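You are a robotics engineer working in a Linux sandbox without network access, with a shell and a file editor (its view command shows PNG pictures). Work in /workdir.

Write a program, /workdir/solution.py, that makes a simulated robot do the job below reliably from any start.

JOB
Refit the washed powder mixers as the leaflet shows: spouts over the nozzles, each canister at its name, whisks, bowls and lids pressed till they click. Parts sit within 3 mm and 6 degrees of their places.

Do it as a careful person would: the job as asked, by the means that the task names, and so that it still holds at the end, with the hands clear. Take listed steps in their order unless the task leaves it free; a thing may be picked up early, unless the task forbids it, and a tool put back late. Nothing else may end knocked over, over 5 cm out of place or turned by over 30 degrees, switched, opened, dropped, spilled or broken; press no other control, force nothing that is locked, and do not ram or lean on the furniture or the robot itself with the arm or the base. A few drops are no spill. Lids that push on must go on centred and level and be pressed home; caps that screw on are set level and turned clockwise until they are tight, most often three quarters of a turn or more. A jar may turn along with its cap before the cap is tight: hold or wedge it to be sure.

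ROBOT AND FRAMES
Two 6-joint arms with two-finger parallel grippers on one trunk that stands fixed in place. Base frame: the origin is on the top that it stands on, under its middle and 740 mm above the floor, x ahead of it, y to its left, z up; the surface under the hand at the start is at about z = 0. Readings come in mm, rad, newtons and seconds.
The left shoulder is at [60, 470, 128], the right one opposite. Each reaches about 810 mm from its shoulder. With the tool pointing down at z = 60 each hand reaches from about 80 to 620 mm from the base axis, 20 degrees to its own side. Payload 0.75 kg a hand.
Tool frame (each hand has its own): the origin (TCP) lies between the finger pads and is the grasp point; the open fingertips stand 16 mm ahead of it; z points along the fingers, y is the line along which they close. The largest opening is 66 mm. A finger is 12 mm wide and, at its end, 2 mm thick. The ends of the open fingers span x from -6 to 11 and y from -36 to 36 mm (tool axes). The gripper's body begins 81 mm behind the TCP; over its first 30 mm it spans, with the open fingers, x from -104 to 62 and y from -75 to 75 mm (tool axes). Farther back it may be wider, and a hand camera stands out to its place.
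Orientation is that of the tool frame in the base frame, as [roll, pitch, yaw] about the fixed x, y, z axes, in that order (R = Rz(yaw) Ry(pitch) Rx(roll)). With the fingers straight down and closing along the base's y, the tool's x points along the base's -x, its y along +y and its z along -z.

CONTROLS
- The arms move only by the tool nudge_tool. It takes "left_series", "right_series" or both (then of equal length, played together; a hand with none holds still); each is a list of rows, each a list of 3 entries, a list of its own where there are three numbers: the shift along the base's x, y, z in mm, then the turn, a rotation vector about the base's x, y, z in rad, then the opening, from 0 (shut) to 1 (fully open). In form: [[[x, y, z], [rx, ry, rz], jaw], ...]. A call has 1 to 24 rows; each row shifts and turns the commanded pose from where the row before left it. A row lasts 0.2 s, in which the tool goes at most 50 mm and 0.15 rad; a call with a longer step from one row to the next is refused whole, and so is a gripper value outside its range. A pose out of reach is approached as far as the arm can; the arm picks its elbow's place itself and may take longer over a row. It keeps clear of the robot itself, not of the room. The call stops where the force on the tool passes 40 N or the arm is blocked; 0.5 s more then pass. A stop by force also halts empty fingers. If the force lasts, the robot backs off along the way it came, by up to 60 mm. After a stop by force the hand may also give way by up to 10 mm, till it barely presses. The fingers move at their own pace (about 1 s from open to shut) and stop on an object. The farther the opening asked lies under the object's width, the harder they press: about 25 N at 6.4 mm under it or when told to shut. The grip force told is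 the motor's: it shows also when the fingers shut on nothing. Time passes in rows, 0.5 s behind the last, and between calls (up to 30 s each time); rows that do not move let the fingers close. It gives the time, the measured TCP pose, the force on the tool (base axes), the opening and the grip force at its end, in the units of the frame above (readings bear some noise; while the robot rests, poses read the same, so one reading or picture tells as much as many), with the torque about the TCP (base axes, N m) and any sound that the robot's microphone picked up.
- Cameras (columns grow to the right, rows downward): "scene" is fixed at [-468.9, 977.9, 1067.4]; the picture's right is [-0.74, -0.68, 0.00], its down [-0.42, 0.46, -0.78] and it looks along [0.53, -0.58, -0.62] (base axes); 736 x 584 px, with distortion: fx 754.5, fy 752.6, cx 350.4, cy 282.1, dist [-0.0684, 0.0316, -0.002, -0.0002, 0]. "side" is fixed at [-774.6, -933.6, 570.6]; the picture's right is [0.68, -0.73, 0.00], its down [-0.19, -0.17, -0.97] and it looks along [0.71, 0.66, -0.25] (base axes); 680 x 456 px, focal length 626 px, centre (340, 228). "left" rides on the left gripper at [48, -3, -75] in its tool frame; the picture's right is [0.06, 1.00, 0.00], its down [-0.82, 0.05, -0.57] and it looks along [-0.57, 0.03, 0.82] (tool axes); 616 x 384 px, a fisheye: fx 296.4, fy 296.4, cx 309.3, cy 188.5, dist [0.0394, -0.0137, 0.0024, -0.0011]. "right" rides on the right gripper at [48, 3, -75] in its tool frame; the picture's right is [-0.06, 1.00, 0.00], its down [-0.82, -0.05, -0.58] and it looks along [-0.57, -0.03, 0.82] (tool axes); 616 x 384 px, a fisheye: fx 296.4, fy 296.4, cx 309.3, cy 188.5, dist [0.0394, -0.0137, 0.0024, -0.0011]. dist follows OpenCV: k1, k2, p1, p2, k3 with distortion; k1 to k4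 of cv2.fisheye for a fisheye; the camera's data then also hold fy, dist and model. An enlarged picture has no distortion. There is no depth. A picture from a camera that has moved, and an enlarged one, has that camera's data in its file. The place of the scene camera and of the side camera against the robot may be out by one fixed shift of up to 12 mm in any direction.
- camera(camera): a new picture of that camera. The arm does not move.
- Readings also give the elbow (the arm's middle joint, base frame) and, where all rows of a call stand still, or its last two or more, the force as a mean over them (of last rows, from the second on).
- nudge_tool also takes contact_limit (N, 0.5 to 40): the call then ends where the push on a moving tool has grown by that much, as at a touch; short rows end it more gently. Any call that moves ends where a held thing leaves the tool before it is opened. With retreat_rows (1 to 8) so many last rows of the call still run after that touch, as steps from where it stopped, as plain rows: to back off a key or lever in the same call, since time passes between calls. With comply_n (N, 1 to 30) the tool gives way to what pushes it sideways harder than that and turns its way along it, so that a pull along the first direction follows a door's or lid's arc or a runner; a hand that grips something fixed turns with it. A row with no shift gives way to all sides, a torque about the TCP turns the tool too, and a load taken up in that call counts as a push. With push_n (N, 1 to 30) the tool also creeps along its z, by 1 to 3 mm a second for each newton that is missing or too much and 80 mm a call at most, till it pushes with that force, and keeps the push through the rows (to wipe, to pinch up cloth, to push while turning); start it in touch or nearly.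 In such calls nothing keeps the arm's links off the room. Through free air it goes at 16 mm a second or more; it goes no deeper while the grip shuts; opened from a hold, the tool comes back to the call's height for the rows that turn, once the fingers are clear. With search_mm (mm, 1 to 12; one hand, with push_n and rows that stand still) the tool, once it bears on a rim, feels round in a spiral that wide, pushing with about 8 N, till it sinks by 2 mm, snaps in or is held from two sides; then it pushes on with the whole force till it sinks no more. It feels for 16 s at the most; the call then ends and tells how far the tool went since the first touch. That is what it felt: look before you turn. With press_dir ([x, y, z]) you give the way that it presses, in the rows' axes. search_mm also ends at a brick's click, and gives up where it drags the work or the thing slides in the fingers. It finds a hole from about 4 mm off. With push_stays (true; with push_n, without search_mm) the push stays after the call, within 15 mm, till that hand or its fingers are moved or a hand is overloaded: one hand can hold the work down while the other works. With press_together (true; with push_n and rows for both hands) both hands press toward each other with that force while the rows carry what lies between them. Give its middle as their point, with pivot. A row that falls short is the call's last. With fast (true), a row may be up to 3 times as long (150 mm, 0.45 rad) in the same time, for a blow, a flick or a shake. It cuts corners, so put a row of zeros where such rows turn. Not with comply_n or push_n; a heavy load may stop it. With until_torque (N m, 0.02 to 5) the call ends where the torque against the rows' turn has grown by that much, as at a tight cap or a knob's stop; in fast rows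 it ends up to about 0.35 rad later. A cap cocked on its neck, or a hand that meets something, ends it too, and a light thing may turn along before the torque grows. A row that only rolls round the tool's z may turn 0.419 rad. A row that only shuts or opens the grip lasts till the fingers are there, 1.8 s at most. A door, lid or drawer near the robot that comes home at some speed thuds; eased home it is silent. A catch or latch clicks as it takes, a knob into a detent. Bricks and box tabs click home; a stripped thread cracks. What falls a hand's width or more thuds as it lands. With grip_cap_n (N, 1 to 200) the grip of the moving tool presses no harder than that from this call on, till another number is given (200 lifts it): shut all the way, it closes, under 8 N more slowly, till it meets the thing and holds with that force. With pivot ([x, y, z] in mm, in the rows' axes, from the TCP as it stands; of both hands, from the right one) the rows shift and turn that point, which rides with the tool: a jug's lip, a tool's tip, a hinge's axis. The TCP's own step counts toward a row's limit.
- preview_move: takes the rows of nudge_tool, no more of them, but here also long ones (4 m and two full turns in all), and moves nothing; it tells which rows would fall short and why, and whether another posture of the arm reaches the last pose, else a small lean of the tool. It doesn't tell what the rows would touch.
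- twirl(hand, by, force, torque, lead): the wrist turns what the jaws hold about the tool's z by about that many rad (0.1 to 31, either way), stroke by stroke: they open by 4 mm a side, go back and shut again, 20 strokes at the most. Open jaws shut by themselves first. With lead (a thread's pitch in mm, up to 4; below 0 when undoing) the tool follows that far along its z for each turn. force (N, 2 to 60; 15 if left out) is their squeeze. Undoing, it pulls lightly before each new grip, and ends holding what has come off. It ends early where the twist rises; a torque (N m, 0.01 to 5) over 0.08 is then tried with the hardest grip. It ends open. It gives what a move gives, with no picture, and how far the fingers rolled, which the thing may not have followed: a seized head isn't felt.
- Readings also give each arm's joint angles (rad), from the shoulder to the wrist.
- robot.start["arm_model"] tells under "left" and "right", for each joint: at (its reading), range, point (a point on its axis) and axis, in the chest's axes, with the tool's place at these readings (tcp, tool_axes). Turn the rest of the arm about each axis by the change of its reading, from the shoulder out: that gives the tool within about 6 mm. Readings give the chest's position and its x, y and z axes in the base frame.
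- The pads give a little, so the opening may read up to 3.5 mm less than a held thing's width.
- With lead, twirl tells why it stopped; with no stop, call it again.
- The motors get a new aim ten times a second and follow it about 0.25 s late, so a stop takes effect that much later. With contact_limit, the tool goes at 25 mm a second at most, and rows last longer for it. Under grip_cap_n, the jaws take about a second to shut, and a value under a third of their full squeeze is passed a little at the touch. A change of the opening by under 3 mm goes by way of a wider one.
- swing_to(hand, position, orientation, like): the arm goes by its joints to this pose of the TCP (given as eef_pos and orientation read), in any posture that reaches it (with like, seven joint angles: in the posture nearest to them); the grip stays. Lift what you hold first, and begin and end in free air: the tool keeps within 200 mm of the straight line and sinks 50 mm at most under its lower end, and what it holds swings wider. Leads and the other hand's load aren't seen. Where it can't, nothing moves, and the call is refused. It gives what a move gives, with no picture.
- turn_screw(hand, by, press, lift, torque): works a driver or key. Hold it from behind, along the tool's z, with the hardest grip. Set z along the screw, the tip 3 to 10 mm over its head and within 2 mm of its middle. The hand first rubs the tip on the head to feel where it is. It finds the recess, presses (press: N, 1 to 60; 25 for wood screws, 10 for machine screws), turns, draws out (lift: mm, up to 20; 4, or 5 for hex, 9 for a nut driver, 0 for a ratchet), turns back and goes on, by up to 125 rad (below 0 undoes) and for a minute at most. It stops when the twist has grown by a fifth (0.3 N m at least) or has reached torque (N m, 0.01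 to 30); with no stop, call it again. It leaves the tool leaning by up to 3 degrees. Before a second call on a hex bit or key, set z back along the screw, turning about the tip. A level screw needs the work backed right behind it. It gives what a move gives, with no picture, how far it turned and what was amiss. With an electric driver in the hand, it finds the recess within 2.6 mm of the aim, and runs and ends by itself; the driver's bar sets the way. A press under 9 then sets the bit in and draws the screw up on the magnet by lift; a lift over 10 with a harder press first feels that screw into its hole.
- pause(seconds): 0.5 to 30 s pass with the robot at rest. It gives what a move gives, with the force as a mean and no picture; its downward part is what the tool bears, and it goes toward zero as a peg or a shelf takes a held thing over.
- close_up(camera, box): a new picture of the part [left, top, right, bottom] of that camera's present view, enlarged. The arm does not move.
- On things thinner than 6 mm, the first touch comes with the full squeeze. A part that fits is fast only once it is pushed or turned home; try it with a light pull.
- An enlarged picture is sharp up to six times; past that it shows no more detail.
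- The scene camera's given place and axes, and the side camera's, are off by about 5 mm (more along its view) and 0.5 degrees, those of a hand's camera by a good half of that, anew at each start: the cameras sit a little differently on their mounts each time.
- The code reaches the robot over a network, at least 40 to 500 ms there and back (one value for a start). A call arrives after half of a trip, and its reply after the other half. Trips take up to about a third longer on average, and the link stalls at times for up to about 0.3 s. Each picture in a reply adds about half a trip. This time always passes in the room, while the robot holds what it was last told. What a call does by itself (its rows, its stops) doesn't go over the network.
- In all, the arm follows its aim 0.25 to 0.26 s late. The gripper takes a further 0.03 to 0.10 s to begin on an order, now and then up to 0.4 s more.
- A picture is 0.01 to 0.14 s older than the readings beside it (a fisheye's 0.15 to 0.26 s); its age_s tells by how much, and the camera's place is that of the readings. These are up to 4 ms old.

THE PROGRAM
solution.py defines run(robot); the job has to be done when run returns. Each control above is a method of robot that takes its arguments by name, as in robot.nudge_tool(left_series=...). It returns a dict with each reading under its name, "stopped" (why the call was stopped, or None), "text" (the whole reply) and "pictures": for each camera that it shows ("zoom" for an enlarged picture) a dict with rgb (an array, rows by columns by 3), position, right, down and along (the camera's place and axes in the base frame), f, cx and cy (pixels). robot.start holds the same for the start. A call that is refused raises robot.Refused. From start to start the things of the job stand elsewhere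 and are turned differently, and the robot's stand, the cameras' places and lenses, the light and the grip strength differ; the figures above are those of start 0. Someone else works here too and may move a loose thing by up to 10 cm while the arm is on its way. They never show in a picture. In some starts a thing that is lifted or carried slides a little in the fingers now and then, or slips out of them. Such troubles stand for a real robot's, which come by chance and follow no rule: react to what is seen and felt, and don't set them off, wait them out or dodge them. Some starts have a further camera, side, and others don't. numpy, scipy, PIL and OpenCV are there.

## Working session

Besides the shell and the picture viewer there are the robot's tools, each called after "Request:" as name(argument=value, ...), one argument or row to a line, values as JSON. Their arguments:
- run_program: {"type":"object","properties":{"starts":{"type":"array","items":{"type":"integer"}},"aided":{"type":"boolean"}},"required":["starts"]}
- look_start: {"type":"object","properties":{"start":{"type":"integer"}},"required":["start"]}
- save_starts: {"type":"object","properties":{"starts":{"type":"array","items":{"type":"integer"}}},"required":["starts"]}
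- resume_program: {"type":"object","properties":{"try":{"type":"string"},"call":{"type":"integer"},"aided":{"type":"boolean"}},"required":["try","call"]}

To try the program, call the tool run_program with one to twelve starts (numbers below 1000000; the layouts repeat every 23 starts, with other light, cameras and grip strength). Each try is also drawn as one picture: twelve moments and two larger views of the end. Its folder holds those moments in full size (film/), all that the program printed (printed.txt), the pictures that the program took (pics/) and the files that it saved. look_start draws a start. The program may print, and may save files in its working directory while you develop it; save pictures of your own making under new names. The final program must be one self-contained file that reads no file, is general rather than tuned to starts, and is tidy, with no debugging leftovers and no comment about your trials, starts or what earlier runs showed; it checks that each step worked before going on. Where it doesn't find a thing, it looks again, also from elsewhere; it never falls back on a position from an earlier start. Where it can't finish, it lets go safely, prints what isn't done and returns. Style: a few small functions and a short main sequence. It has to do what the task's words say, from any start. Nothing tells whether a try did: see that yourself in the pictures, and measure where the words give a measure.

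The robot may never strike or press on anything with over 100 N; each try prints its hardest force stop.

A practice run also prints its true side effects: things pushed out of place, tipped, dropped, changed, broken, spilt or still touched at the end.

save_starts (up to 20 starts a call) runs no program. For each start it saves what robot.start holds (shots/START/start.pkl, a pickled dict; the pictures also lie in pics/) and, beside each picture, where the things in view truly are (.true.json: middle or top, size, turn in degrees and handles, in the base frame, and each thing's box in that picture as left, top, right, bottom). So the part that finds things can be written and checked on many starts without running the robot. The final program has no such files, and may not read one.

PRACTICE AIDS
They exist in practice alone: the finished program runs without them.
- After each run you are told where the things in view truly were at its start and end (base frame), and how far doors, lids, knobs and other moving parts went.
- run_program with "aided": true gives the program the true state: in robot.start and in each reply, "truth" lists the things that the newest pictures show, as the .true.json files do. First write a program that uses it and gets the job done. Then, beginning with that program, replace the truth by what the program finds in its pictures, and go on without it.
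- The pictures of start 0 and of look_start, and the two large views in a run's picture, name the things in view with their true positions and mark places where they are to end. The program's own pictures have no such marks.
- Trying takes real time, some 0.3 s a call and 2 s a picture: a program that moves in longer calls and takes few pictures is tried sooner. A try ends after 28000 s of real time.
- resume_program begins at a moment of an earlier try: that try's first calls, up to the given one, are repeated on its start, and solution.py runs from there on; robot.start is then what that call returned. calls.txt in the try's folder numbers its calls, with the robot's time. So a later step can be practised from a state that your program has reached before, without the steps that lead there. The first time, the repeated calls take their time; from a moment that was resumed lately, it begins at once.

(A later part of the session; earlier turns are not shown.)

Request:
run_program(
  starts=[116,117,118,119,120,121,122,123,124,125,126,127],
)

```text
start 116: the program ran to its end; ended at 772 s after 256 calls; force stops 0; side effects: none; picture: runs/029_start116/film.png
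truly, at the start (base frame, mm): bowl seal middle [294.0, 315.0, 5.0], turned -62.0 degrees; drink nozzle middle [327.0, -162.0, 21.0], turned -81.0 degrees; steam trap middle [514.0, 278.0, 10.0], turned 89.0 degrees; matcha canister middle [330.0, -487.0, 50.0], turned -122.0 degrees; bowl seal middle [436.0, 223.0, 5.0], turned 85.0 degrees; drink nozzle middle [235.0, -189.0, 25.0], turned -167.0 degrees; steam trap middle [64.0, 172.0, 10.0], turned 67.0 degrees; cocoa canister middle [442.0, 425.0, 50.0], turned -176.0 degrees; whisk wheel middle [324.0, 120.0, 13.0], turned -131.0 degrees; mixer bowl middle [366.0, -243.0, 31.0], turned -78.0 degrees; canister lid middle [575.0, -120.0, 14.0], turned -42.0 degrees; whisk wheel middle [552.0, 8.0, 13.0], turned 84.0 degrees; mixer bowl middle [345.0, -357.0, 31.0], turned -88.0 degrees; canister lid middle [535.0, 109.0, 14.0], turned -173.0 degrees; nozzle stand middle [213.0, -182.0, 11.0], turned -79.0 degrees; mixer leaflet middle [686.0, 277.0, 133.0], turned -90.0 degrees
truly, at the end (base frame, mm): bowl seal middle [315.0, 5.0, 60.0], turned -23.0 degrees; drink nozzle middle [327.0, -162.0, 21.0], turned -81.0 degrees; steam trap middle [514.0, 278.0, 10.0], turned 89.0 degrees; matcha canister middle [330.0, -487.0, 50.0], turned -122.0 degrees; bowl seal middle [314.0, -1.0, 69.0], turned -56.0 degrees; drink nozzle middle [235.0, -189.0, 25.0], turned -167.0 degrees; steam trap middle [64.0, 172.0, 10.0], turned 67.0 degrees; cocoa canister middle [442.0, 425.0, 50.0], turned -176.0 degrees; whisk wheel middle [324.0, 120.0, 13.0], turned -131.0 degrees; mixer bowl middle [366.0, -243.0, 31.0], turned -78.0 degrees; canister lid middle [575.0, -120.0, 14.0], turned -42.0 degrees; whisk wheel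 middle [552.0, 8.0, 13.0], turned 84.0 degrees; mixer bowl middle [345.0, -357.0, 31.0], turned -88.0 degrees; canister lid middle [535.0, 109.0, 14.0], turned -173.0 degrees; nozzle stand middle [213.0, -182.0, 11.0], turned -79.0 degrees

start 117: the program ran to its end; ended at 1432 s after 550 calls; force stops 0; side effects: none; picture: runs/029_start117/film.png
truly, at the start (base frame, mm): bowl seal middle [119.0, 31.0, 5.0], turned 50.0 degrees; drink nozzle middle [202.0, -65.0, 17.0], turned -50.0 degrees; steam trap middle [583.0, 99.0, 10.0], turned -92.0 degrees; matcha canister middle [263.0, -412.0, 50.0], turned -56.0 degrees; bowl seal middle [227.0, 317.0, 5.0], turned -112.0 degrees; drink nozzle middle [149.0, -200.0, 25.0], turned -99.0 degrees; steam trap middle [222.0, 411.0, 10.0], turned -175.0 degrees; cocoa canister middle [376.0, 432.0, 50.0], turned 59.0 degrees; whisk wheel middle [121.0, -64.0, 13.0], turned -37.0 degrees; mixer bowl middle [382.0, -111.0, 31.0], turned -11.0 degrees; canister lid middle [540.0, -137.0, 14.0], turned -9.0 degrees; whisk wheel middle [59.0, 306.0, 13.0], turned -174.0 degrees; mixer bowl middle [274.0, -158.0, 31.0], turned -131.0 degrees; canister lid middle [370.0, 246.0, 14.0], turned -2.0 degrees; nozzle stand middle [153.0, -174.0, 11.0], turned -99.0 degrees
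truly, at the end (base frame, mm): bowl seal middle [265.0, -5.0, 60.0], turned 125.0 degrees; drink nozzle middle [212.0, 106.0, 31.0], turned -107.0 degrees; steam trap middle [265.0, -5.0, 119.0], turned -94.0 degrees; matcha canister middle [341.0, 105.0, 190.0], turned -90.0 degrees; bowl seal middle [265.0, 105.0, 60.0], turned -56.0 degrees; drink nozzle middle [213.0, -4.0, 31.0], turned 8.0 degrees; steam trap middle [265.0, 105.0, 119.0], turned 152.0 degrees; cocoa canister middle [341.0, -4.0, 190.0], turned -90.0 degrees; whisk wheel middle [265.0, -5.0, 78.0], turned -117.0 degrees; mixer bowl middle [251.0, 105.0, 86.0], turned -90.0 degrees; canister lid middle [368.0, -4.0, 247.0], turned 90.0 degrees; whisk wheel middle [265.0, 105.0, 78.0], turned 109.0 degrees; mixer bowl middle [251.0, -5.0, 86.0], turned -91.0 degrees; canister lid middle [367.0, 105.0, 247.0], turned 90.0 degrees; mixer leaflet middle [622.0, 420.0, 133.0], turned -91.0 degrees

start 118: the program ran to its end; ended at 1368 s after 532 calls; force stops 0; side effects: none; picture: runs/029_start118/film.png
truly, at the start (base frame, mm): bowl seal middle [100.0, -110.0, 5.0], turned 89.0 degrees; drink nozzle middle [101.0, -108.0, 14.0], turned -14.0 degrees; steam trap middle [548.0, 5.0, 10.0], turned 177.0 degrees; matcha canister middle [326.0, -449.0, 50.0], turned 116.0 degrees; bowl seal middle [245.0, 328.0, 5.0], turned -108.0 degrees; drink nozzle middle [84.0, -221.0, 17.0], turned -133.0 degrees; steam trap middle [201.0, 130.0, 10.0], turned 133.0 degrees; cocoa canister middle [419.0, 393.0, 50.0], turned -117.0 degrees; whisk wheel middle [234.0, -64.0, 13.0], turned 120.0 degrees; mixer bowl middle [364.0, -189.0, 31.0], turned 105.0 degrees; canister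 lid middle [554.0, -229.0, 14.0], turned -11.0 degrees; whisk wheel middle [265.0, 420.0, 13.0], turned -54.0 degrees; mixer bowl middle [371.0, -320.0, 31.0], turned -76.0 degrees; canister lid middle [443.0, 225.0, 14.0], turned 159.0 degrees; nozzle stand middle [255.0, -215.0, 11.0], turned -90.0 degrees
truly, at the end (base frame, mm): bowl seal middle [315.0, -55.0, 60.0], turned 13.0 degrees; drink nozzle middle [264.0, 55.0, 31.0], turned -15.0 degrees; steam trap middle [316.0, -55.0, 119.0], turned -173.0 degrees; matcha canister middle [391.0, 56.0, 190.0], turned -90.0 degrees; bowl seal middle [315.0, 55.0, 60.0], turned -78.0 degrees; drink nozzle middle [263.0, -55.0, 31.0], turned -39.0 degrees; steam trap middle [315.0, 56.0, 119.0], turned 180.0 degrees; cocoa canister middle [390.0, -56.0, 190.0], turned -90.0 degrees; whisk wheel middle [315.0, -55.0, 78.0], turned 83.0 degrees; mixer bowl middle [301.0, 55.0, 86.0], turned -90.0 degrees; canister lid middle [416.0, -56.0, 247.0], turned -90.0 degrees; whisk wheel middle [315.0, 55.0, 79.0], turned -178.0 degrees; mixer bowl middle [301.0, -55.0, 86.0], turned -90.0 degrees; canister lid middle [418.0, 56.0, 247.0], turned -90.0 degrees; nozzle stand middle [255.0, -215.0, 11.0], turned -90.0 degrees; mixer leaflet middle [646.0, 287.0, 133.0], turned -90.0 degrees

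start 119: the program ran to its end; ended at 1149 s after 471 calls; force stops 0; side effects: none; picture: runs/029_start119/film.png
truly, at the start (base frame, mm): bowl seal middle [229.0, 270.0, 5.0], turned 104.0 degrees; drink nozzle middle [243.0, -238.0, 17.0], turned 56.0 degrees; steam trap middle [20.0, 135.0, 10.0], turned 95.0 degrees; matcha canister middle [461.0, -354.0, 50.0], turned -142.0 degrees; bowl seal middle [359.0, 192.0, 5.0], turned -161.0 degrees; drink nozzle middle [117.0, -135.0, 25.0], turned 119.0 degrees; steam trap middle [347.0, 271.0, 10.0], turned -99.0 degrees; cocoa canister middle [215.0, 474.0, 50.0], turned 178.0 degrees; whisk wheel middle [155.0, 49.0, 13.0], turned 48.0 degrees; mixer bowl middle [297.0, -91.0, 31.0], turned -103.0 degrees; canister lid middle [557.0, -113.0, 14.0], turned -48.0 degrees; whisk wheel middle [401.0, 389.0, 13.0], turned 142.0 degrees; mixer bowl middle [359.0, -207.0, 31.0], turned -104.0 degrees; canister lid middle [463.0, 240.0, 14.0], turned 175.0 degrees; nozzle stand middle [101.0, -97.0, 11.0], turned -87.0 degrees
truly, at the end (base frame, mm): bowl seal middle [265.0, 105.0, 60.0], turned 156.0 degrees; drink nozzle middle [213.0, -6.0, 31.0], turned 179.0 degrees; steam trap middle [265.0, -4.0, 119.0], turned 26.0 degrees; matcha canister middle [341.0, 105.0, 190.0], turned -90.0 degrees; bowl seal middle [265.0, -5.0, 60.0], turned -15.0 degrees; drink nozzle middle [214.0, 104.0, 31.0], turned -154.0 degrees; steam trap middle [265.0, 105.0, 119.0], turned -80.0 degrees; cocoa canister middle [340.0, -5.0, 190.0], turned -90.0 degrees; whisk wheel middle [265.0, -5.0, 78.0], turned -26.0 degrees; mixer bowl middle [251.0, 106.0, 86.0], turned -94.0 degrees; canister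 lid middle [366.0, -5.0, 247.0], turned -90.0 degrees; whisk wheel middle [265.0, 105.0, 79.0], turned 157.0 degrees; mixer bowl middle [251.0, -7.0, 86.0], turned -81.0 degrees; canister lid middle [367.0, 105.0, 247.0], turned -90.0 degrees; mixer leaflet middle [626.0, 393.0, 133.0], turned -89.0 degrees

start 120: the program ran to its end; ended at 1278 s after 523 calls; force stops 0; side effects: none; picture: runs/029_start120/film.png
truly, at the start (base frame, mm): bowl seal middle [318.0, 231.0, 5.0], turned 41.0 degrees; drink nozzle middle [198.0, -115.0, 17.0], turned -137.0 degrees; steam trap middle [408.0, 214.0, 10.0], turned -113.0 degrees; matcha canister middle [362.0, -488.0, 50.0], turned -164.0 degrees; bowl seal middle [495.0, 343.0, 5.0], turned -144.0 degrees; drink nozzle middle [66.0, -88.0, 17.0], turned -29.0 degrees; steam trap middle [579.0, -44.0, 10.0], turned 169.0 degrees; cocoa canister middle [448.0, 465.0, 50.0], turned 113.0 degrees; whisk wheel middle [192.0, 68.0, 13.0], turned 3.0 degrees; mixer bowl middle [369.0, -192.0, 31.0], turned -76.0 degrees; canister lid middle [583.0, -154.0, 14.0], turned -170.0 degrees; whisk wheel middle [186.0, 135.0, 13.0], turned 142.0 degrees; mixer bowl middle [357.0, -303.0, 31.0], turned -72.0 degrees; canister lid middle [510.0, 146.0, 14.0], turned -160.0 degrees; nozzle stand middle [255.0, -215.0, 11.0], turned -90.0 degrees; mixer leaflet middle [686.0, 328.0, 133.0], turned -91.0 degrees
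truly, at the end (base frame, mm): bowl seal middle [315.0, -55.0, 60.0], turned -114.0 degrees; drink nozzle middle [263.0, -55.0, 31.0], turned -16.0 degrees; steam trap middle [314.0, 56.0, 119.0], turned -87.0 degrees; matcha canister middle [391.0, 55.0, 190.0], turned -90.0 degrees; bowl seal middle [315.0, 55.0, 60.0], turned -124.0 degrees; drink nozzle middle [263.0, 56.0, 31.0], turned -115.0 degrees; steam trap middle [315.0, -56.0, 119.0], turned 65.0 degrees; cocoa canister middle [391.0, -56.0, 190.0], turned -90.0 degrees; whisk wheel middle [315.0, -55.0, 78.0], turned -70.0 degrees; mixer bowl middle [301.0, 55.0, 86.0], turned -90.0 degrees; canister lid middle [418.0, -55.0, 247.0], turned 90.0 degrees; whisk wheel middle [316.0, 55.0, 79.0], turned -152.0 degrees; mixer bowl middle [301.0, -55.0, 86.0], turned -90.0 degrees; canister lid middle [417.0, 55.0, 247.0], turned -90.0 degrees; nozzle stand middle [255.0, -215.0, 11.0], turned -90.0 degrees

start 121: the program ran to its end; ended at 1229 s after 474 calls; force stops 0; side effects: none; picture: runs/029_start121/film.png
truly, at the start (base frame, mm): bowl seal middle [217.0, 39.0, 5.0], turned 93.0 degrees; drink nozzle middle [120.0, -138.0, 17.0], turned -43.0 degrees; steam trap middle [548.0, 103.0, 10.0], turned -172.0 degrees; matcha canister middle [351.0, -394.0, 50.0], turned -96.0 degrees; bowl seal middle [284.0, 232.0, 5.0], turned -94.0 degrees; drink nozzle middle [107.0, -182.0, 17.0], turned -7.0 degrees; steam trap middle [507.0, 379.0, 10.0], turned 107.0 degrees; cocoa canister middle [237.0, 495.0, 50.0], turned 3.0 degrees; whisk wheel middle [359.0, 260.0, 13.0], turned 108.0 degrees; mixer bowl middle [355.0, -140.0, 31.0], turned 104.0 degrees; canister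 lid middle [552.0, -37.0, 14.0], turned -15.0 degrees; whisk wheel middle [188.0, 104.0, 13.0], turned -99.0 degrees; mixer bowl middle [327.0, -270.0, 31.0], turned -83.0 degrees; canister lid middle [373.0, 380.0, 14.0], turned -91.0 degrees; nozzle stand middle [255.0, -165.0, 11.0], turned -90.0 degrees
truly, at the end (base frame, mm): bowl seal middle [315.0, -5.0, 60.0], turned 101.0 degrees; drink nozzle middle [263.0, 105.0, 31.0], turned 44.0 degrees; steam trap middle [315.0, -4.0, 119.0], turned -171.0 degrees; matcha canister middle [390.0, 105.0, 190.0], turned -89.0 degrees; bowl seal middle [315.0, 105.0, 60.0], turned -58.0 degrees; drink nozzle middle [263.0, -5.0, 31.0], turned 88.0 degrees; steam trap middle [316.0, 106.0, 119.0], turned 111.0 degrees; cocoa canister middle [390.0, -5.0, 190.0], turned -90.0 degrees; whisk wheel middle [315.0, 105.0, 78.0], turned 136.0 degrees; mixer bowl middle [301.0, 106.0, 86.0], turned -92.0 degrees; canister lid middle [416.0, -5.0, 247.0], turned -90.0 degrees; whisk wheel middle [315.0, -5.0, 78.0], turned 177.0 degrees; mixer bowl middle [301.0, -5.0, 86.0], turned -90.0 degrees; canister lid middle [417.0, 105.0, 247.0], turned 90.0 degrees; mixer leaflet middle [680.0, 410.0, 133.0], turned -92.0 degrees

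start 122: the program ran to its end; ended at 1318 s after 535 calls; force stops 0; side effects: none; picture: runs/029_start122/film.png
truly, at the start (base frame, mm): bowl seal middle [126.0, 87.0, 5.0], turned -163.0 degrees; drink nozzle middle [117.0, -87.0, 25.0], turned 17.0 degrees; steam trap middle [158.0, 192.0, 10.0], turned 92.0 degrees; matcha canister middle [367.0, -354.0, 50.0], turned -89.0 degrees; bowl seal middle [362.0, 226.0, 5.0], turned 129.0 degrees; drink nozzle middle [111.0, -215.0, 17.0], turned -95.0 degrees; steam trap middle [253.0, 225.0, 10.0], turned 45.0 degrees; cocoa canister middle [421.0, 424.0, 50.0], turned 123.0 degrees; whisk wheel middle [535.0, 17.0, 13.0], turned 159.0 degrees; mixer bowl middle [262.0, -132.0, 31.0], turned -94.0 degrees; canister lid middle [546.0, -112.0, 14.0], turned 142.0 degrees; whisk wheel middle [218.0, 435.0, 13.0], turned 109.0 degrees; mixer bowl middle [333.0, -241.0, 31.0], turned -112.0 degrees; canister lid middle [474.0, 194.0, 14.0], turned -171.0 degrees; mixer leaflet middle [638.0, 414.0, 133.0], turned -90.0 degrees; nozzle stand middle [111.0, -86.0, 11.0], turned -59.0 degrees
truly, at the end (base frame, mm): bowl seal middle [265.0, -5.0, 60.0], turned -99.0 degrees; drink nozzle middle [214.0, 104.0, 31.0], turned 103.0 degrees; steam trap middle [265.0, -4.0, 119.0], turned -174.0 degrees; matcha canister middle [340.0, 105.0, 190.0], turned -90.0 degrees; bowl seal middle [265.0, 105.0, 60.0], turned -66.0 degrees; drink nozzle middle [214.0, -6.0, 31.0], turned 11.0 degrees; steam trap middle [264.0, 105.0, 119.0], turned 39.0 degrees; cocoa canister middle [341.0, -4.0, 190.0], turned -90.0 degrees; whisk wheel middle [265.0, -5.0, 78.0], turned -147.0 degrees;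 mixer bowl middle [251.0, 105.0, 86.0], turned -89.0 degrees; canister lid middle [368.0, -4.0, 247.0], turned 90.0 degrees; whisk wheel middle [265.0, 105.0, 78.0], turned -29.0 degrees; mixer bowl middle [251.0, -5.0, 86.0], turned -90.0 degrees; canister lid middle [367.0, 105.0, 247.0], turned -90.0 degrees; mixer leaflet middle [638.0, 414.0, 133.0], turned -90.0 degrees

start 123: the program ran to its end; ended at 162 s after 56 calls; force stops 0; side effects: none; picture: runs/029_start123/film.png
truly, at the start (base frame, mm): bowl seal middle [335.0, 375.0, 5.0], turned 35.0 degrees; drink nozzle middle [201.0, -85.0, 17.0], turned -171.0 degrees; steam trap middle [204.0, 79.0, 10.0], turned -175.0 degrees; matcha canister middle [394.0, -412.0, 50.0], turned 74.0 degrees; bowl seal middle [579.0, 66.0, 5.0], turned -177.0 degrees; drink nozzle middle [124.0, -209.0, 17.0], turned -148.0 degrees; steam trap middle [465.0, 383.0, 10.0], turned 3.0 degrees; cocoa canister middle [333.0, 455.0, 50.0], turned -92.0 degrees; whisk wheel middle [295.0, 165.0, 13.0], turned -164.0 degrees; mixer bowl middle [359.0, -174.0, 31.0], turned 179.0 degrees; canister lid middle [590.0, -43.0, 14.0], turned 34.0 degrees; whisk wheel middle [362.0, 228.0, 13.0], turned 137.0 degrees; mixer bowl middle [403.0, -302.0, 31.0], turned -96.0 degrees; canister lid middle [505.0, 239.0, 14.0], turned -1.0 degrees; nozzle stand middle [255.0, -215.0, 11.0], turned -90.0 degrees
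truly, at the end (base frame, mm): bowl seal middle [315.0, 55.0, 60.0], turned -33.0 degrees; drink nozzle middle [201.0, -85.0, 17.0], turned -171.0 degrees; steam trap middle [204.0, 79.0, 10.0], turned -175.0 degrees; matcha canister middle [394.0, -412.0, 50.0], turned 74.0 degrees; bowl seal middle [579.0, 66.0, 5.0], turned -177.0 degrees; drink nozzle middle [124.0, -209.0, 17.0], turned -148.0 degrees; steam trap middle [465.0, 383.0, 10.0], turned 3.0 degrees; cocoa canister middle [333.0, 455.0, 50.0], turned -92.0 degrees; whisk wheel middle [295.0, 165.0, 13.0], turned -164.0 degrees; mixer bowl middle [359.0, -174.0, 31.0], turned 179.0 degrees; canister lid middle [590.0, -43.0, 14.0], turned 34.0 degrees; whisk wheel middle [362.0, 228.0, 13.0], turned 137.0 degrees; mixer bowl middle [403.0, -302.0, 31.0], turned -96.0 degrees; canister lid middle [505.0, 239.0, 14.0], turned -1.0 degrees; nozzle stand middle [255.0, -215.0, 11.0], turned -90.0 degrees; mixer leaflet middle [661.0, 340.0, 133.0], turned -91.0 degrees

start 124: the program ran to its end; ended at 1037 s after 424 calls; force stops 0; side effects: none; picture: runs/029_start124/film.png
truly, at the start (base frame, mm): bowl seal middle [144.0, 3.0, 5.0], turned -54.0 degrees; drink nozzle middle [186.0, -130.0, 25.0], turned 134.0 degrees; steam trap middle [622.0, -28.0, 10.0], turned -144.0 degrees; matcha canister middle [276.0, -463.0, 50.0], turned 96.0 degrees; bowl seal middle [224.0, 75.0, 5.0], turned -152.0 degrees; drink nozzle middle [216.0, -312.0, 17.0], turned 43.0 degrees; steam trap middle [353.0, 200.0, 10.0], turned -35.0 degrees; cocoa canister middle [377.0, 387.0, 50.0], turned -108.0 degrees; whisk wheel middle [228.0, -54.0, 13.0], turned 77.0 degrees;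 mixer bowl middle [350.0, -190.0, 31.0], turned -84.0 degrees; canister lid middle [529.0, -262.0, 14.0], turned -100.0 degrees; whisk wheel middle [220.0, 322.0, 13.0], turned 122.0 degrees; mixer bowl middle [319.0, -287.0, 31.0], turned -78.0 degrees; canister lid middle [514.0, 217.0, 14.0], turned 8.0 degrees; nozzle stand middle [165.0, -166.0, 11.0], turned -85.0 degrees
truly, at the end (base frame, mm): bowl seal middle [315.0, -55.0, 60.0], turned -148.0 degrees; drink nozzle middle [262.0, 55.0, 31.0], turned 57.0 degrees; steam trap middle [315.0, -55.0, 119.0], turned 120.0 degrees; matcha canister middle [391.0, 56.0, 190.0], turned -90.0 degrees; bowl seal middle [315.0, 56.0, 60.0], turned -126.0 degrees; drink nozzle middle [263.0, -56.0, 31.0], turned 180.0 degrees; steam trap middle [314.0, 55.0, 119.0], turned -13.0 degrees; cocoa canister middle [390.0, -55.0, 190.0], turned -90.0 degrees; whisk wheel middle [315.0, -55.0, 78.0], turned 58.0 degrees; mixer bowl middle [301.0, 55.0, 86.0], turned -90.0 degrees; canister lid middle [416.0, -55.0, 247.0], turned -90.0 degrees; whisk wheel middle [315.0, 56.0, 79.0], turned -169.0 degrees; mixer bowl middle [301.0, -55.0, 86.0], turned -90.0 degrees; canister lid middle [417.0, 56.0, 247.0], turned 91.0 degrees

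start 125: the program ran to its end; ended at 995 s after 415 calls; force stops 0; side effects: none; picture: runs/029_start125/film.png
truly, at the start (base frame, mm): bowl seal middle [113.0, -6.0, 5.0], turned -138.0 degrees; drink nozzle middle [195.0, -176.0, 17.0], turned 46.0 degrees; steam trap middle [190.0, 374.0, 10.0], turned 71.0 degrees; matcha canister middle [309.0, -501.0, 50.0], turned 62.0 degrees; bowl seal middle [360.0, 157.0, 5.0], turned 90.0 degrees; drink nozzle middle [247.0, -246.0, 17.0], turned -139.0 degrees; steam trap middle [440.0, 248.0, 10.0], turned -87.0 degrees; cocoa canister middle [187.0, 245.0, 50.0], turned -58.0 degrees; whisk wheel middle [124.0, -132.0, 13.0], turned 52.0 degrees; mixer bowl middle [338.0, -239.0, 31.0], turned -90.0 degrees; canister lid middle [589.0, -166.0, 14.0], turned -77.0 degrees; whisk wheel middle [488.0, 340.0, 13.0], turned -8.0 degrees; mixer bowl middle [337.0, -337.0, 31.0], turned -95.0 degrees; canister lid middle [466.0, 142.0, 14.0], turned -3.0 degrees; nozzle stand middle [205.0, -265.0, 11.0], turned -90.0 degrees; mixer leaflet middle [629.0, 295.0, 133.0], turned -90.0 degrees
truly, at the end (base frame, mm): bowl seal middle [265.0, -105.0, 60.0], turned 103.0 degrees; drink nozzle middle [212.0, 5.0, 31.0], turned 165.0 degrees; steam trap middle [265.0, 5.0, 119.0], turned -46.0 degrees; matcha canister middle [340.0, 5.0, 190.0], turned -90.0 degrees; bowl seal middle [265.0, 5.0, 60.0], turned 120.0 degrees; drink nozzle middle [213.0, -104.0, 31.0], turned 11.0 degrees; steam trap middle [266.0, -106.0, 119.0], turned 179.0 degrees; cocoa canister middle [340.0, -105.0, 190.0], turned -90.0 degrees; whisk wheel middle [265.0, -105.0, 79.0], turned -19.0 degrees; mixer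 bowl middle [251.0, 5.0, 86.0], turned -90.0 degrees; canister lid middle [367.0, -105.0, 247.0], turned -90.0 degrees; whisk wheel middle [266.0, 5.0, 79.0], turned 16.0 degrees; mixer bowl middle [251.0, -105.0, 86.0], turned -90.0 degrees; canister lid middle [366.0, 5.0, 247.0], turned -90.0 degrees; nozzle stand middle [205.0, -265.0, 11.0], turned -90.0 degrees; mixer leaflet middle [629.0, 295.0, 133.0], turned -90.0 degrees

start 126: the program ran to its end; ended at 1214 s after 462 calls; force stops 0; side effects: none; picture: runs/029_start126/film.png
truly, at the start (base frame, mm): bowl seal middle [194.0, 10.0, 5.0], turned -2.0 degrees; drink nozzle middle [142.0, -196.0, 17.0], turned -90.0 degrees; steam trap middle [330.0, 203.0, 10.0], turned 112.0 degrees; matcha canister middle [294.0, -445.0, 50.0], turned -145.0 degrees; bowl seal middle [179.0, 84.0, 5.0], turned 106.0 degrees; drink nozzle middle [266.0, -265.0, 25.0], turned -17.0 degrees; steam trap middle [504.0, 372.0, 10.0], turned 177.0 degrees; cocoa canister middle [307.0, 426.0, 50.0], turned -23.0 degrees; whisk wheel middle [169.0, -85.0, 13.0], turned 9.0 degrees; mixer bowl middle [375.0, -157.0, 31.0], turned -157.0 degrees; canister lid middle [609.0, -144.0, 14.0], turned 89.0 degrees; whisk wheel middle [419.0, 322.0, 13.0], turned -137.0 degrees; mixer bowl middle [388.0, -296.0, 31.0], turned -115.0 degrees; canister lid middle [501.0, 214.0, 14.0], turned -6.0 degrees; nozzle stand middle [264.0, -216.0, 11.0], turned -83.0 degrees; mixer leaflet middle [682.0, 328.0, 133.0], turned -90.0 degrees
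truly, at the end (base frame, mm): bowl seal middle [315.0, -55.0, 60.0], turned -57.0 degrees; drink nozzle middle [262.0, 54.0, 31.0], turned -162.0 degrees; steam trap middle [316.0, -55.0, 119.0], turned 154.0 degrees; matcha canister middle [390.0, 55.0, 190.0], turned -90.0 degrees; bowl seal middle [315.0, 55.0, 60.0], turned 167.0 degrees; drink nozzle middle [263.0, -55.0, 31.0], turned 124.0 degrees; steam trap middle [315.0, 55.0, 119.0], turned 175.0 degrees; cocoa canister middle [390.0, -56.0, 190.0], turned -90.0 degrees; whisk wheel middle [316.0, -55.0, 79.0], turned -67.0 degrees; mixer bowl middle [301.0, 55.0, 86.0], turned -89.0 degrees; canister lid middle [416.0, -56.0, 247.0], turned 90.0 degrees; whisk wheel middle [315.0, 55.0, 79.0], turned -110.0 degrees; mixer bowl middle [301.0, -55.0, 86.0], turned -90.0 degrees; canister lid middle [417.0, 55.0, 247.0], turned 90.0 degrees; nozzle stand middle [264.0, -216.0, 11.0], turned -83.0 degrees

start 127: the program ran to its end; ended at 1085 s after 458 calls; force stops 0; side effects: none; picture: runs/029_start127/film.png
truly, at the start (base frame, mm): bowl seal middle [229.0, 73.0, 5.0], turned -113.0 degrees; drink nozzle middle [203.0, -83.0, 17.0], turned -169.0 degrees; steam trap middle [199.0, -13.0, 10.0], turned 31.0 degrees; matcha canister middle [282.0, -362.0, 50.0], turned 125.0 degrees; bowl seal middle [118.0, 234.0, 5.0], turned 49.0 degrees; drink nozzle middle [125.0, -163.0, 17.0], turned 165.0 degrees; steam trap middle [212.0, 436.0, 10.0], turned -172.0 degrees; cocoa canister middle [362.0, 497.0, 50.0], turned 113.0 degrees; whisk wheel middle [158.0, 141.0, 13.0], turned 147.0 degrees; mixer bowl middle [408.0, -132.0, 31.0], turned -54.0 degrees; canister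 lid middle [544.0, -232.0, 14.0], turned -161.0 degrees; whisk wheel middle [440.0, 217.0, 13.0], turned 157.0 degrees; mixer bowl middle [365.0, -233.0, 31.0], turned -84.0 degrees; canister lid middle [519.0, 293.0, 14.0], turned 6.0 degrees; nozzle stand middle [255.0, -165.0, 11.0], turned -90.0 degrees
truly, at the end (base frame, mm): bowl seal middle [315.0, -5.0, 60.0], turned -128.0 degrees; drink nozzle middle [264.0, 104.0, 31.0], turned -94.0 degrees; steam trap middle [315.0, -6.0, 119.0], turned 5.0 degrees; matcha canister middle [390.0, 105.0, 190.0], turned -90.0 degrees; bowl seal middle [315.0, 105.0, 60.0], turned 146.0 degrees; drink nozzle middle [262.0, -6.0, 31.0], turned -76.0 degrees; steam trap middle [315.0, 104.0, 119.0], turned -155.0 degrees; cocoa canister middle [390.0, -6.0, 190.0], turned -90.0 degrees; whisk wheel middle [315.0, -5.0, 78.0], turned -140.0 degrees; mixer bowl middle [301.0, 105.0, 86.0], turned -89.0 degrees; canister lid middle [416.0, -6.0, 247.0], turned 90.0 degrees; whisk wheel middle [315.0, 105.0, 78.0], turned -57.0 degrees; mixer bowl middle [301.0, -5.0, 86.0], turned -90.0 degrees; canister lid middle [417.0, 105.0, 247.0], turned 91.0 degrees; mixer leaflet middle [684.0, 412.0, 133.0], turned -90.0 degrees
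```

```bash
cd /workdir; cp -r dev/src dev/src_v4; cut -c1-220 runs/029_start123/log.txt | tail -40; cat runs/029_start123/printed.txt | tail
```

```text
green [np.int64(1666), np.int64(2)]
TAKE seal left call 36 cost 1.0 lean 10 width 40.0 direct True
  see seal 39 sup 0.88 402 [-0.8 -0.5 -0.4 -0.2 0.6 1.7]
  settle 9.0,-43.3/2.1 2.3,0.5/0.2
  see seal 41 sup 0.89 401 [-0.0 -0.2 -0.2 0.0 0.1 0.5]
  settle 1.7,-23.0/0.5 1.7,0.4/0.4 1.3,0.6/0.2
  gap 21.1 7.4 [2.2 -0.4 1.0 0.1 -0.5 0.4]
  held 46 sup 0.93 384 [0.1 0.1 0.7 -0.3 -0.0 0.1] 2 gap 21.1
  turn cost 0.7
  held 48 sup 0.75 384 [-0.2 -0.1 0.0 -0.3 0.6 0.2] 2 gap 21.1
  mach sup 0.86 965 [1.2 1.1 -0.7 0.1 0.0 0.1]
  settle 5.5,-19.2/2.2 1.3,-1.9/0.2
  held 50 sup 0.77 383 [0.2 -0.0 -0.3 0.2 -0.8 0.1] 2 gap 21.1
  mach sup 0.87 738 [0.2 0.2 0.1 0.1 -0.1 0.1]
  settle 1.8,-7.2/0.9 0.7,1.4/0.2
   over [-0.3 0.6 12.4 -0.0 0.1 0.1] F [-0.9 0.2 1.3] gap 38.5
  settle 0.7,-5.1/0.2 0.7,-1.9/0.4
   down [0.3 0.6 9.2 0.3 0.0 0.3] F [-2.6 1.9 3.9] gap 38.9
   open [1.1 0.4 7.8 0.2 -0.1 0.5] F [-0.5 0.4 1.1] gap 57.9
  mach sup 0.86 1169 [-0.4 -0.6 -0.3 0.1 0.0 0.1]
  CHECK seal 55 sup 0.75 [-0.1 -0.0 0.6 -0.1 0.4 0.1]
TAKE seal left call 55 cost 9.6 lean 20 width 4.7 direct False
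Trying again: no clear way for the hand
TAKE seal left call 55 cost 9.6 lean 20 width 4.7 direct False
Trying again: no clear way for the hand
TAKE seal left call 55 cost 9.6 lean 20 width 4.7 direct False
Trying again: no clear way for the hand
TAKE seal left call 55 cost 9.6 lean 20 width 4.7 direct False
Trying again: no clear way for the hand
TAKE seal left call 55 cost 9.6 lean 20 width 4.7 direct False
Giving up: no clear way for the hand
Not done: 1 seal still to be fitted
Not done: 2 whisk still to be fitted
Not done: 2 nozzle still to be fitted
Not done: 2 bowl still to be fitted
Not done: 2 steam trap still to be fitted
Not done: 1 matcha canister still to be fitted
Not done: 1 cocoa canister still to be fitted
Not done: 2 lid still to be fitted
END real 311 cpu 41 calls 56
```

```bash
cd /workdir; cut -c1-200 runs/029_start116/log.txt | head -120
```

```text
MOUNT left sup 0.89 [-0.9 2.4 -4.0 0.2 -0.1 -0.1]
left 4 sup 0.76 n 2684 [0.0 0.0 -1.0 -0.9 1.9 0.0] M [339.9 -38.2 -0.0] cam [201.7 242.8 357.9] [0.4 -0.7 -0.6]
left 6 sup 0.74 n 2309 [-2.1 -0.9 -2.9 1.2 -0.8 0.2] M [317.8 -49.5 -0.0] cam [326.4 155.3 346.5] [-0.0 -0.7 -0.7]
left 8 sup 0.77 n 2157 [0.3 -0.7 0.1 0.0 -0.4 0.2] M [315.8 -49.8 -0.0] cam [181.1 -1.2 348.3] [0.6 0.1 -0.8]
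left 10 sup 0.80 n 1010 [-0.1 0.8 0.4 0.1 -0.0 0.1] M [315.8 -50.1 0.0] cam [145.9 84.5 368.3] [0.2 0.1 -1.0]
left 12 sup 0.74 n 991 [0.8 -0.7 -0.9 -0.2 0.1 0.0] M [315.9 -50.6 -0.0] cam [169.8 304.1 378.9] [0.1 0.2 -1.0]
left 15 sup 0.70 n 582 [0.8 -1.9 0.7 -0.2 -0.1 -0.1] M [315.9 -51.0 -0.0] cam [400.7 401.2 413.7] [-0.1 -0.2 -1.0]
left 18 sup 0.82 n 525 [1.0 -0.4 -0.3 -0.2 -0.1 -0.0] M [315.8 -50.6 -0.0] cam [420.5 179.7 404.4] [0.3 0.1 -1.0]
MOUNT right sup 0.93 [1.7 1.2 4.7 0.0 0.1 -0.1]
right 22 sup 0.77 n 2630 [-9.1 -0.0 -1.9 0.2 1.1 0.7] M [319.2 -49.0 -0.0] cam [195.6 -253.7 363.4] [0.4 0.7 -0.5]
right 24 sup 0.76 n 1886 [0.2 0.1 -1.9 0.2 0.2 0.3] M [317.6 -49.7 -0.0] cam [327.7 -153.3 345.1] [-0.0 0.7 -0.8]
right 26 sup 0.75 n 2498 [0.2 1.9 0.4 0.3 -0.3 0.1] M [316.9 -50.1 -0.0] cam [179.8 1.5 347.1] [0.6 -0.1 -0.8]
right 28 sup 0.77 n 1259 [-0.3 -0.4 0.3 -0.1 -0.1 0.1] M [317.3 -50.0 -0.0] cam [147.1 -85.4 367.8] [0.2 -0.1 -1.0]
right 31 sup 0.75 n 2117 [-1.0 0.6 -0.3 0.2 0.0 0.1] M [317.5 -49.9 -0.0] cam [171.5 -299.6 377.0] [-0.2 0.1 -1.0]
right 34 NO FIT sup 0.00 n 0
right 36 sup 0.77 n 1366 [0.8 -0.4 -0.2 -0.0 0.1 -0.1] M [317.5 -50.1 -0.0] cam [420.2 -188.8 403.4] [0.3 -0.1 -1.0]
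  spout votes [21.8 -11.5]
  spout votes [22.3 -34.6]
  spout votes [74.4 22.3 -8.0 -8.0 -8.4 -8.4 -8.4 -10.1]
  spout votes [26.6 18.6 -7.7 -8.4 -8.4 -8.4 -8.4 -8.7]
STOCK lea[689.6 275.6 3.9 -0.4]72 mat[355.8 -504.0 -4.0 -32.2]42 coc[444.9 398.3 1.0 -86.5]22 lid[537.0 110.0 0.8 96.6]68 lid[577.4 -119.9 0.3 47.9]64 ste[517.3 279.3 -0.5 18.6]39 ste[65.2 171.6 -0.0 
green [np.int64(1065), np.int64(0)]
TAKE seal left call 36 cost 0.9 lean 10 width 40.0 direct True
  see seal 39 sup 0.89 400 [0.3 0.3 2.9 0.1 0.1 -1.7]
  settle 12.4,-40.0/2.2 2.5,-0.3/0.3
  see seal 41 sup 0.91 401 [-0.3 0.3 -0.2 0.0 0.1 -0.8]
  settle 4.2,-23.9/1.0 1.1,1.7/0.4
  gap 24.1 3.0 [-0.3 -0.5 1.9 0.0 -0.4 0.2]
  held 45 sup 0.85 390 [0.4 -0.3 -0.1 0.1 0.1 0.1] 2 gap 23.3
  turn cost 0.8
  held 47 sup 0.76 389 [0.0 -0.1 -0.2 0.0 0.2 -0.1] 2 gap 23.3
  mach sup 0.86 837 [0.2 -0.1 -0.3 -0.3 0.0 -0.2]
  settle 3.8,-19.0/1.9 1.0,2.2/0.6
  held 49 sup 0.60 377 [-6.0 -0.1 2.6 0.8 17.5 -0.3] 6 gap 29.2
  mach sup 0.87 637 [-0.3 0.3 -0.1 0.2 -0.0 0.1]
  settle 6.0,-5.8/17.8 2.2,-3.6/0.8 1.7,-3.0/0.2 2.0,-0.7/0.3 1.6,2.5/0.8 4.0,2.9/0.6
Trying again: the hand does not get to its place
    STOP 56 stopped in row 11 (left hand): the held thing left the tool; the commanded pose is now the measured one
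  stopover pitch 0 cost 3.8
  turn cost 3.6
  way 7 gap 9 room 0.37
Trying again: the seal is not in the fingers
  blots seal [308.0 4.0 54.6] 0.10
  EXAMINED seal 76 sup 0.92 gap 0.0 height 1 [317.1 5.3 55.9] pitch 0 [(0, 0.92), (0, 0.92), (0, 0.92), (0, 0.92), (0, 0.92), (0, 0.92)]
TAKE seal right call 76 cost 0.2 lean 10 width 40.0 direct True
  see seal 79 sup 0.86 365 [0.0 -0.4 0.6 -0.1 0.2 0.2]
  settle 9.0,-34.1/1.3 1.1,0.8/0.5
  see seal 81 sup 0.87 362 [0.0 -0.0 -0.1 0.0 -0.0 -0.1]
  settle 4.1,-22.7/0.5 0.2,0.0/0.4
  gap 39.2 5.3 [-0.5 0.5 1.6 -0.4 -0.3 0.3]
    STOP 84 stopped in row 12 (right hand): the held thing left the tool; the commanded pose is now the measured one
Trying again: the seal did not come up
  blots seal [316.0 4.0 54.6] 0.12 [448.0 352.0 0.0] 0.06
  EXAMINED seal 105 sup 0.92 gap -0.1 height 1 [316.8 5.2 55.9] pitch 0 [(0, 0.92), (0, 0.92), (0, 0.91), (0, 0.92), (0, 0.92), (0, 0.92)]
TAKE seal right call 105 cost 0.5 lean 20 width 40.0 direct True
  see seal 109 sup 0.95 362 [0.2 -1.2 0.4 0.2 -0.7 0.1]
  settle 14.1,-35.2/2.2 1.3,5.0/0.9
  see seal 111 sup 0.94 356 [-0.2 0.3 -0.2 -0.1 0.4 0.1]
  settle 7.1,-17.6/0.8 2.1,-2.9/0.2 0.4,1.1/0.2
  gap 39.6 4.9 [-0.3 0.6 1.4 -0.2 -0.1 -0.3]
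    STOP 115 stopped in row 12 (right hand): the held thing left the tool; the commanded pose is now the measured one
Trying again: the seal did not come up
  blots seal [316.0 4.0 54.6] 0.11 [444.0 356.0 0.0] 0.05
  EXAMINED seal 137 sup 0.93 gap -0.5 height 1 [316.8 5.7 55.6] pitch 0 [(0, 0.92), (0, 0.92), (0, 0.92), (0, 0.92), (0, 0.92), (0, 0.92)]
TAKE seal right call 137 cost 0.7 lean 20 width 40.0 direct True
  see seal 141 sup 0.96 361 [0.7 -0.9 0.8 -0.8 0.1 0.1]
  settle 18.7,-31.3/2.1 1.6,-2.0/0.3
  see seal 143 sup 0.91 353 [-0.1 0.1 -0.1 -0.2 -0.1 0.1]
  settle 5.9,-24.6/0.3 0.5,-0.7/0.5
  gap 39.6 4.7 [-0.3 0.7 1.3 -0.1 -0.2 0.1]
    STOP 146 stopped in row 12 (right hand): the held thing left the tool; the commanded pose is now the measured one
Trying again: the seal did not come up
  blots seal [316.0 8.0 54.6] 0.11 [452.0 352.0 0.0] 0.07
  EXAMINED seal 169 sup 0.93 gap -0.8 height 1 [316.2 5.5 55.7] pitch 0 [(0, 0.91), (0, 0.93), (0, 0.91), (0, 0.91), (0, 0.91), (0, 0.91)]
TAKE seal left call 169 cost 0.9 lean 20 width 40.0 direct True
  see seal 171 sup 0.90 400 [-0.1 -0.8 1.6 -0.6 -0.0 1.7]
  settle 10.6,-48.7/3.6 1.5,1.5/0.6
  see seal 173 sup 0.95 400 [0.0 0.3 -0.1 0.4 0.5 0.4]
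  settle 5.3,-21.2/0.8 0.8,-3.5/0.6 0.4,0.8/0.3
  gap 25.9 2.7 [0.8 -1.5 2.0 -0.3 0.0 0.4]
  held 178 sup 0.85 401 [1.1 -0.6 0.2 -0.5 -0.8 -1.4] 2 gap 23.7
  turn cost 0.6
  held 181 sup 0.64 400 [-0.5 0.1 -1.1 0.4 2.9 -1.0] 2 gap 23.7
  mach sup 0.76 939 [0.3 -0.7 -0.2 0.0 0.1 0.0]
  settle 3.5,-29.5/6.7 0.4,3.8/0.5 1.3,-2.4/0.5
  held 184 sup 0.71 405 [0.4 0.0 1.1 0.5 -3.1 -0.8] 2 gap 23.7
  mach sup 0.84 691 [-0.0 0.4 0.3 0.1 -0.1 0.0]
  settle 1.4,-9.4/3.8 3.3,-0.8/0.7 2.2,-1.4/0.7 0.5,-1.0/0.2
   over [0.5 -0.1 14.8 -0.2 0.1 0.1] F [0.6 -1.1 0.6] gap 39.2
  settle 0.5,-7.5/0.2 1.3,-2.6/0.2 0.8,-1.8/0.3 0.8,-1.7/0.3
   down [0.2 -0.8 9.0 -0.3 -0.2 0.1] F [-3.0 6.4 5.5] gap 39.2
   open [-0.3 -0.6 4.9 -0.0 0.0 0.1] F [-1.7 4.3 0.2] gap 58.1
  mach sup 0.85 713 [0.3 0.3 -0.2 -0.1 -0.0 -0.1]
  CHECK seal 193 sup 0.55 [0.6 -2.2 1.0 -0.4 -0.4 -0.0] sup 0.74 [-0.6 -0.4 10.4 4.3 5.0 -0.6]
  settle 6.0,-27.5/1.7 0.6,0.4/0.2
  PAT [-10.0 11.0 8.0]
  mach sup 0.88 696 [-0.2 -0.1 -0.1 -0.0 0.3 -0.0]
  CHECK seal 200 sup 0.53 [-0.1 -0.5 -0.6 1.4 1.0 0.1] sup 0.81 [-0.3 -0.8 9.5 0.0 1.1 0.7]
  settle 1.1,-29.9/2.0 1.3,1.3/0.4 2.3,3.3/1.2 0.5,2.5/0.4
  PAT [-18.1 -0.3 8.7]
  mach sup 0.91 636 [0.2 -0.3 -0.2 -0.0 0.0 0.1]
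  CHECK seal 209 sup 0.80 [-0.4 -1.0 9.4 0.7 2.7 -0.5] sup 0.58 [0.3 -1.3 0.1 2.8 -2.3 -0.0]
Trying again: the seal is not right in its seat
TAKE seal right call 209 cost 1.3 lean 30 width 40.0 direct True
  see seal 213 sup 0.81 397 [-0.4 -0.2 1.3 -0.6 -2.1 -1.0]
  settle 19.6,-35.3/2.0 2.4,0.9/0.5
  see seal 215 sup 0.83 386 [0.1 0.2 0.0 -0.1 -0.4 -0.1]
  settle 12.3,-20.1/0.8 1.0,0.1/0.6
  gap 39.2 4.1 [-2.2 0.1 -0.1 -0.2 0.4 0.2]
    STOP 218 stopped in row 10 (right hand): the held thing left the tool; the commanded pose is now the measured one
Trying again: the seal did not come up
  blots seal [320.0 -12.0 54.6] 0.05 [440.0 352.0 0.0] 0.05
  EXAMINED seal 242 sup 0.94 gap 0.5 height 10 [317.2 2.1 65.8] pitch 2 [(18, 0.63), (13, 0.66), (2, 0.91), (2, 0.94), (2, 0.91), (2, 0.94)]
TAKE seal right call 242 cost 1.3 lean 30 width 40.0 direct True
  see seal 245 sup 0.92 402 [-0.2 -0.2 -0.4 -0.0 0.0 0.1]
  settle 18.7,-31.3/1.9 1.6,-0.2/0.2
  see seal 247 sup 0.97 392 [-0.0 -0.5 0.2 -0.2 0.3 -0.0]
  settle 11.8,-20.7/0.2 1.3,0.9/0.4
  gap 39.6 4.9 [-0.2 -0.2 1.6 -0.3 0.1 -0.1]
    STOP 250 stopped in row 10 (right hand): the held thing left the tool; the commanded pose is now the measured one
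```

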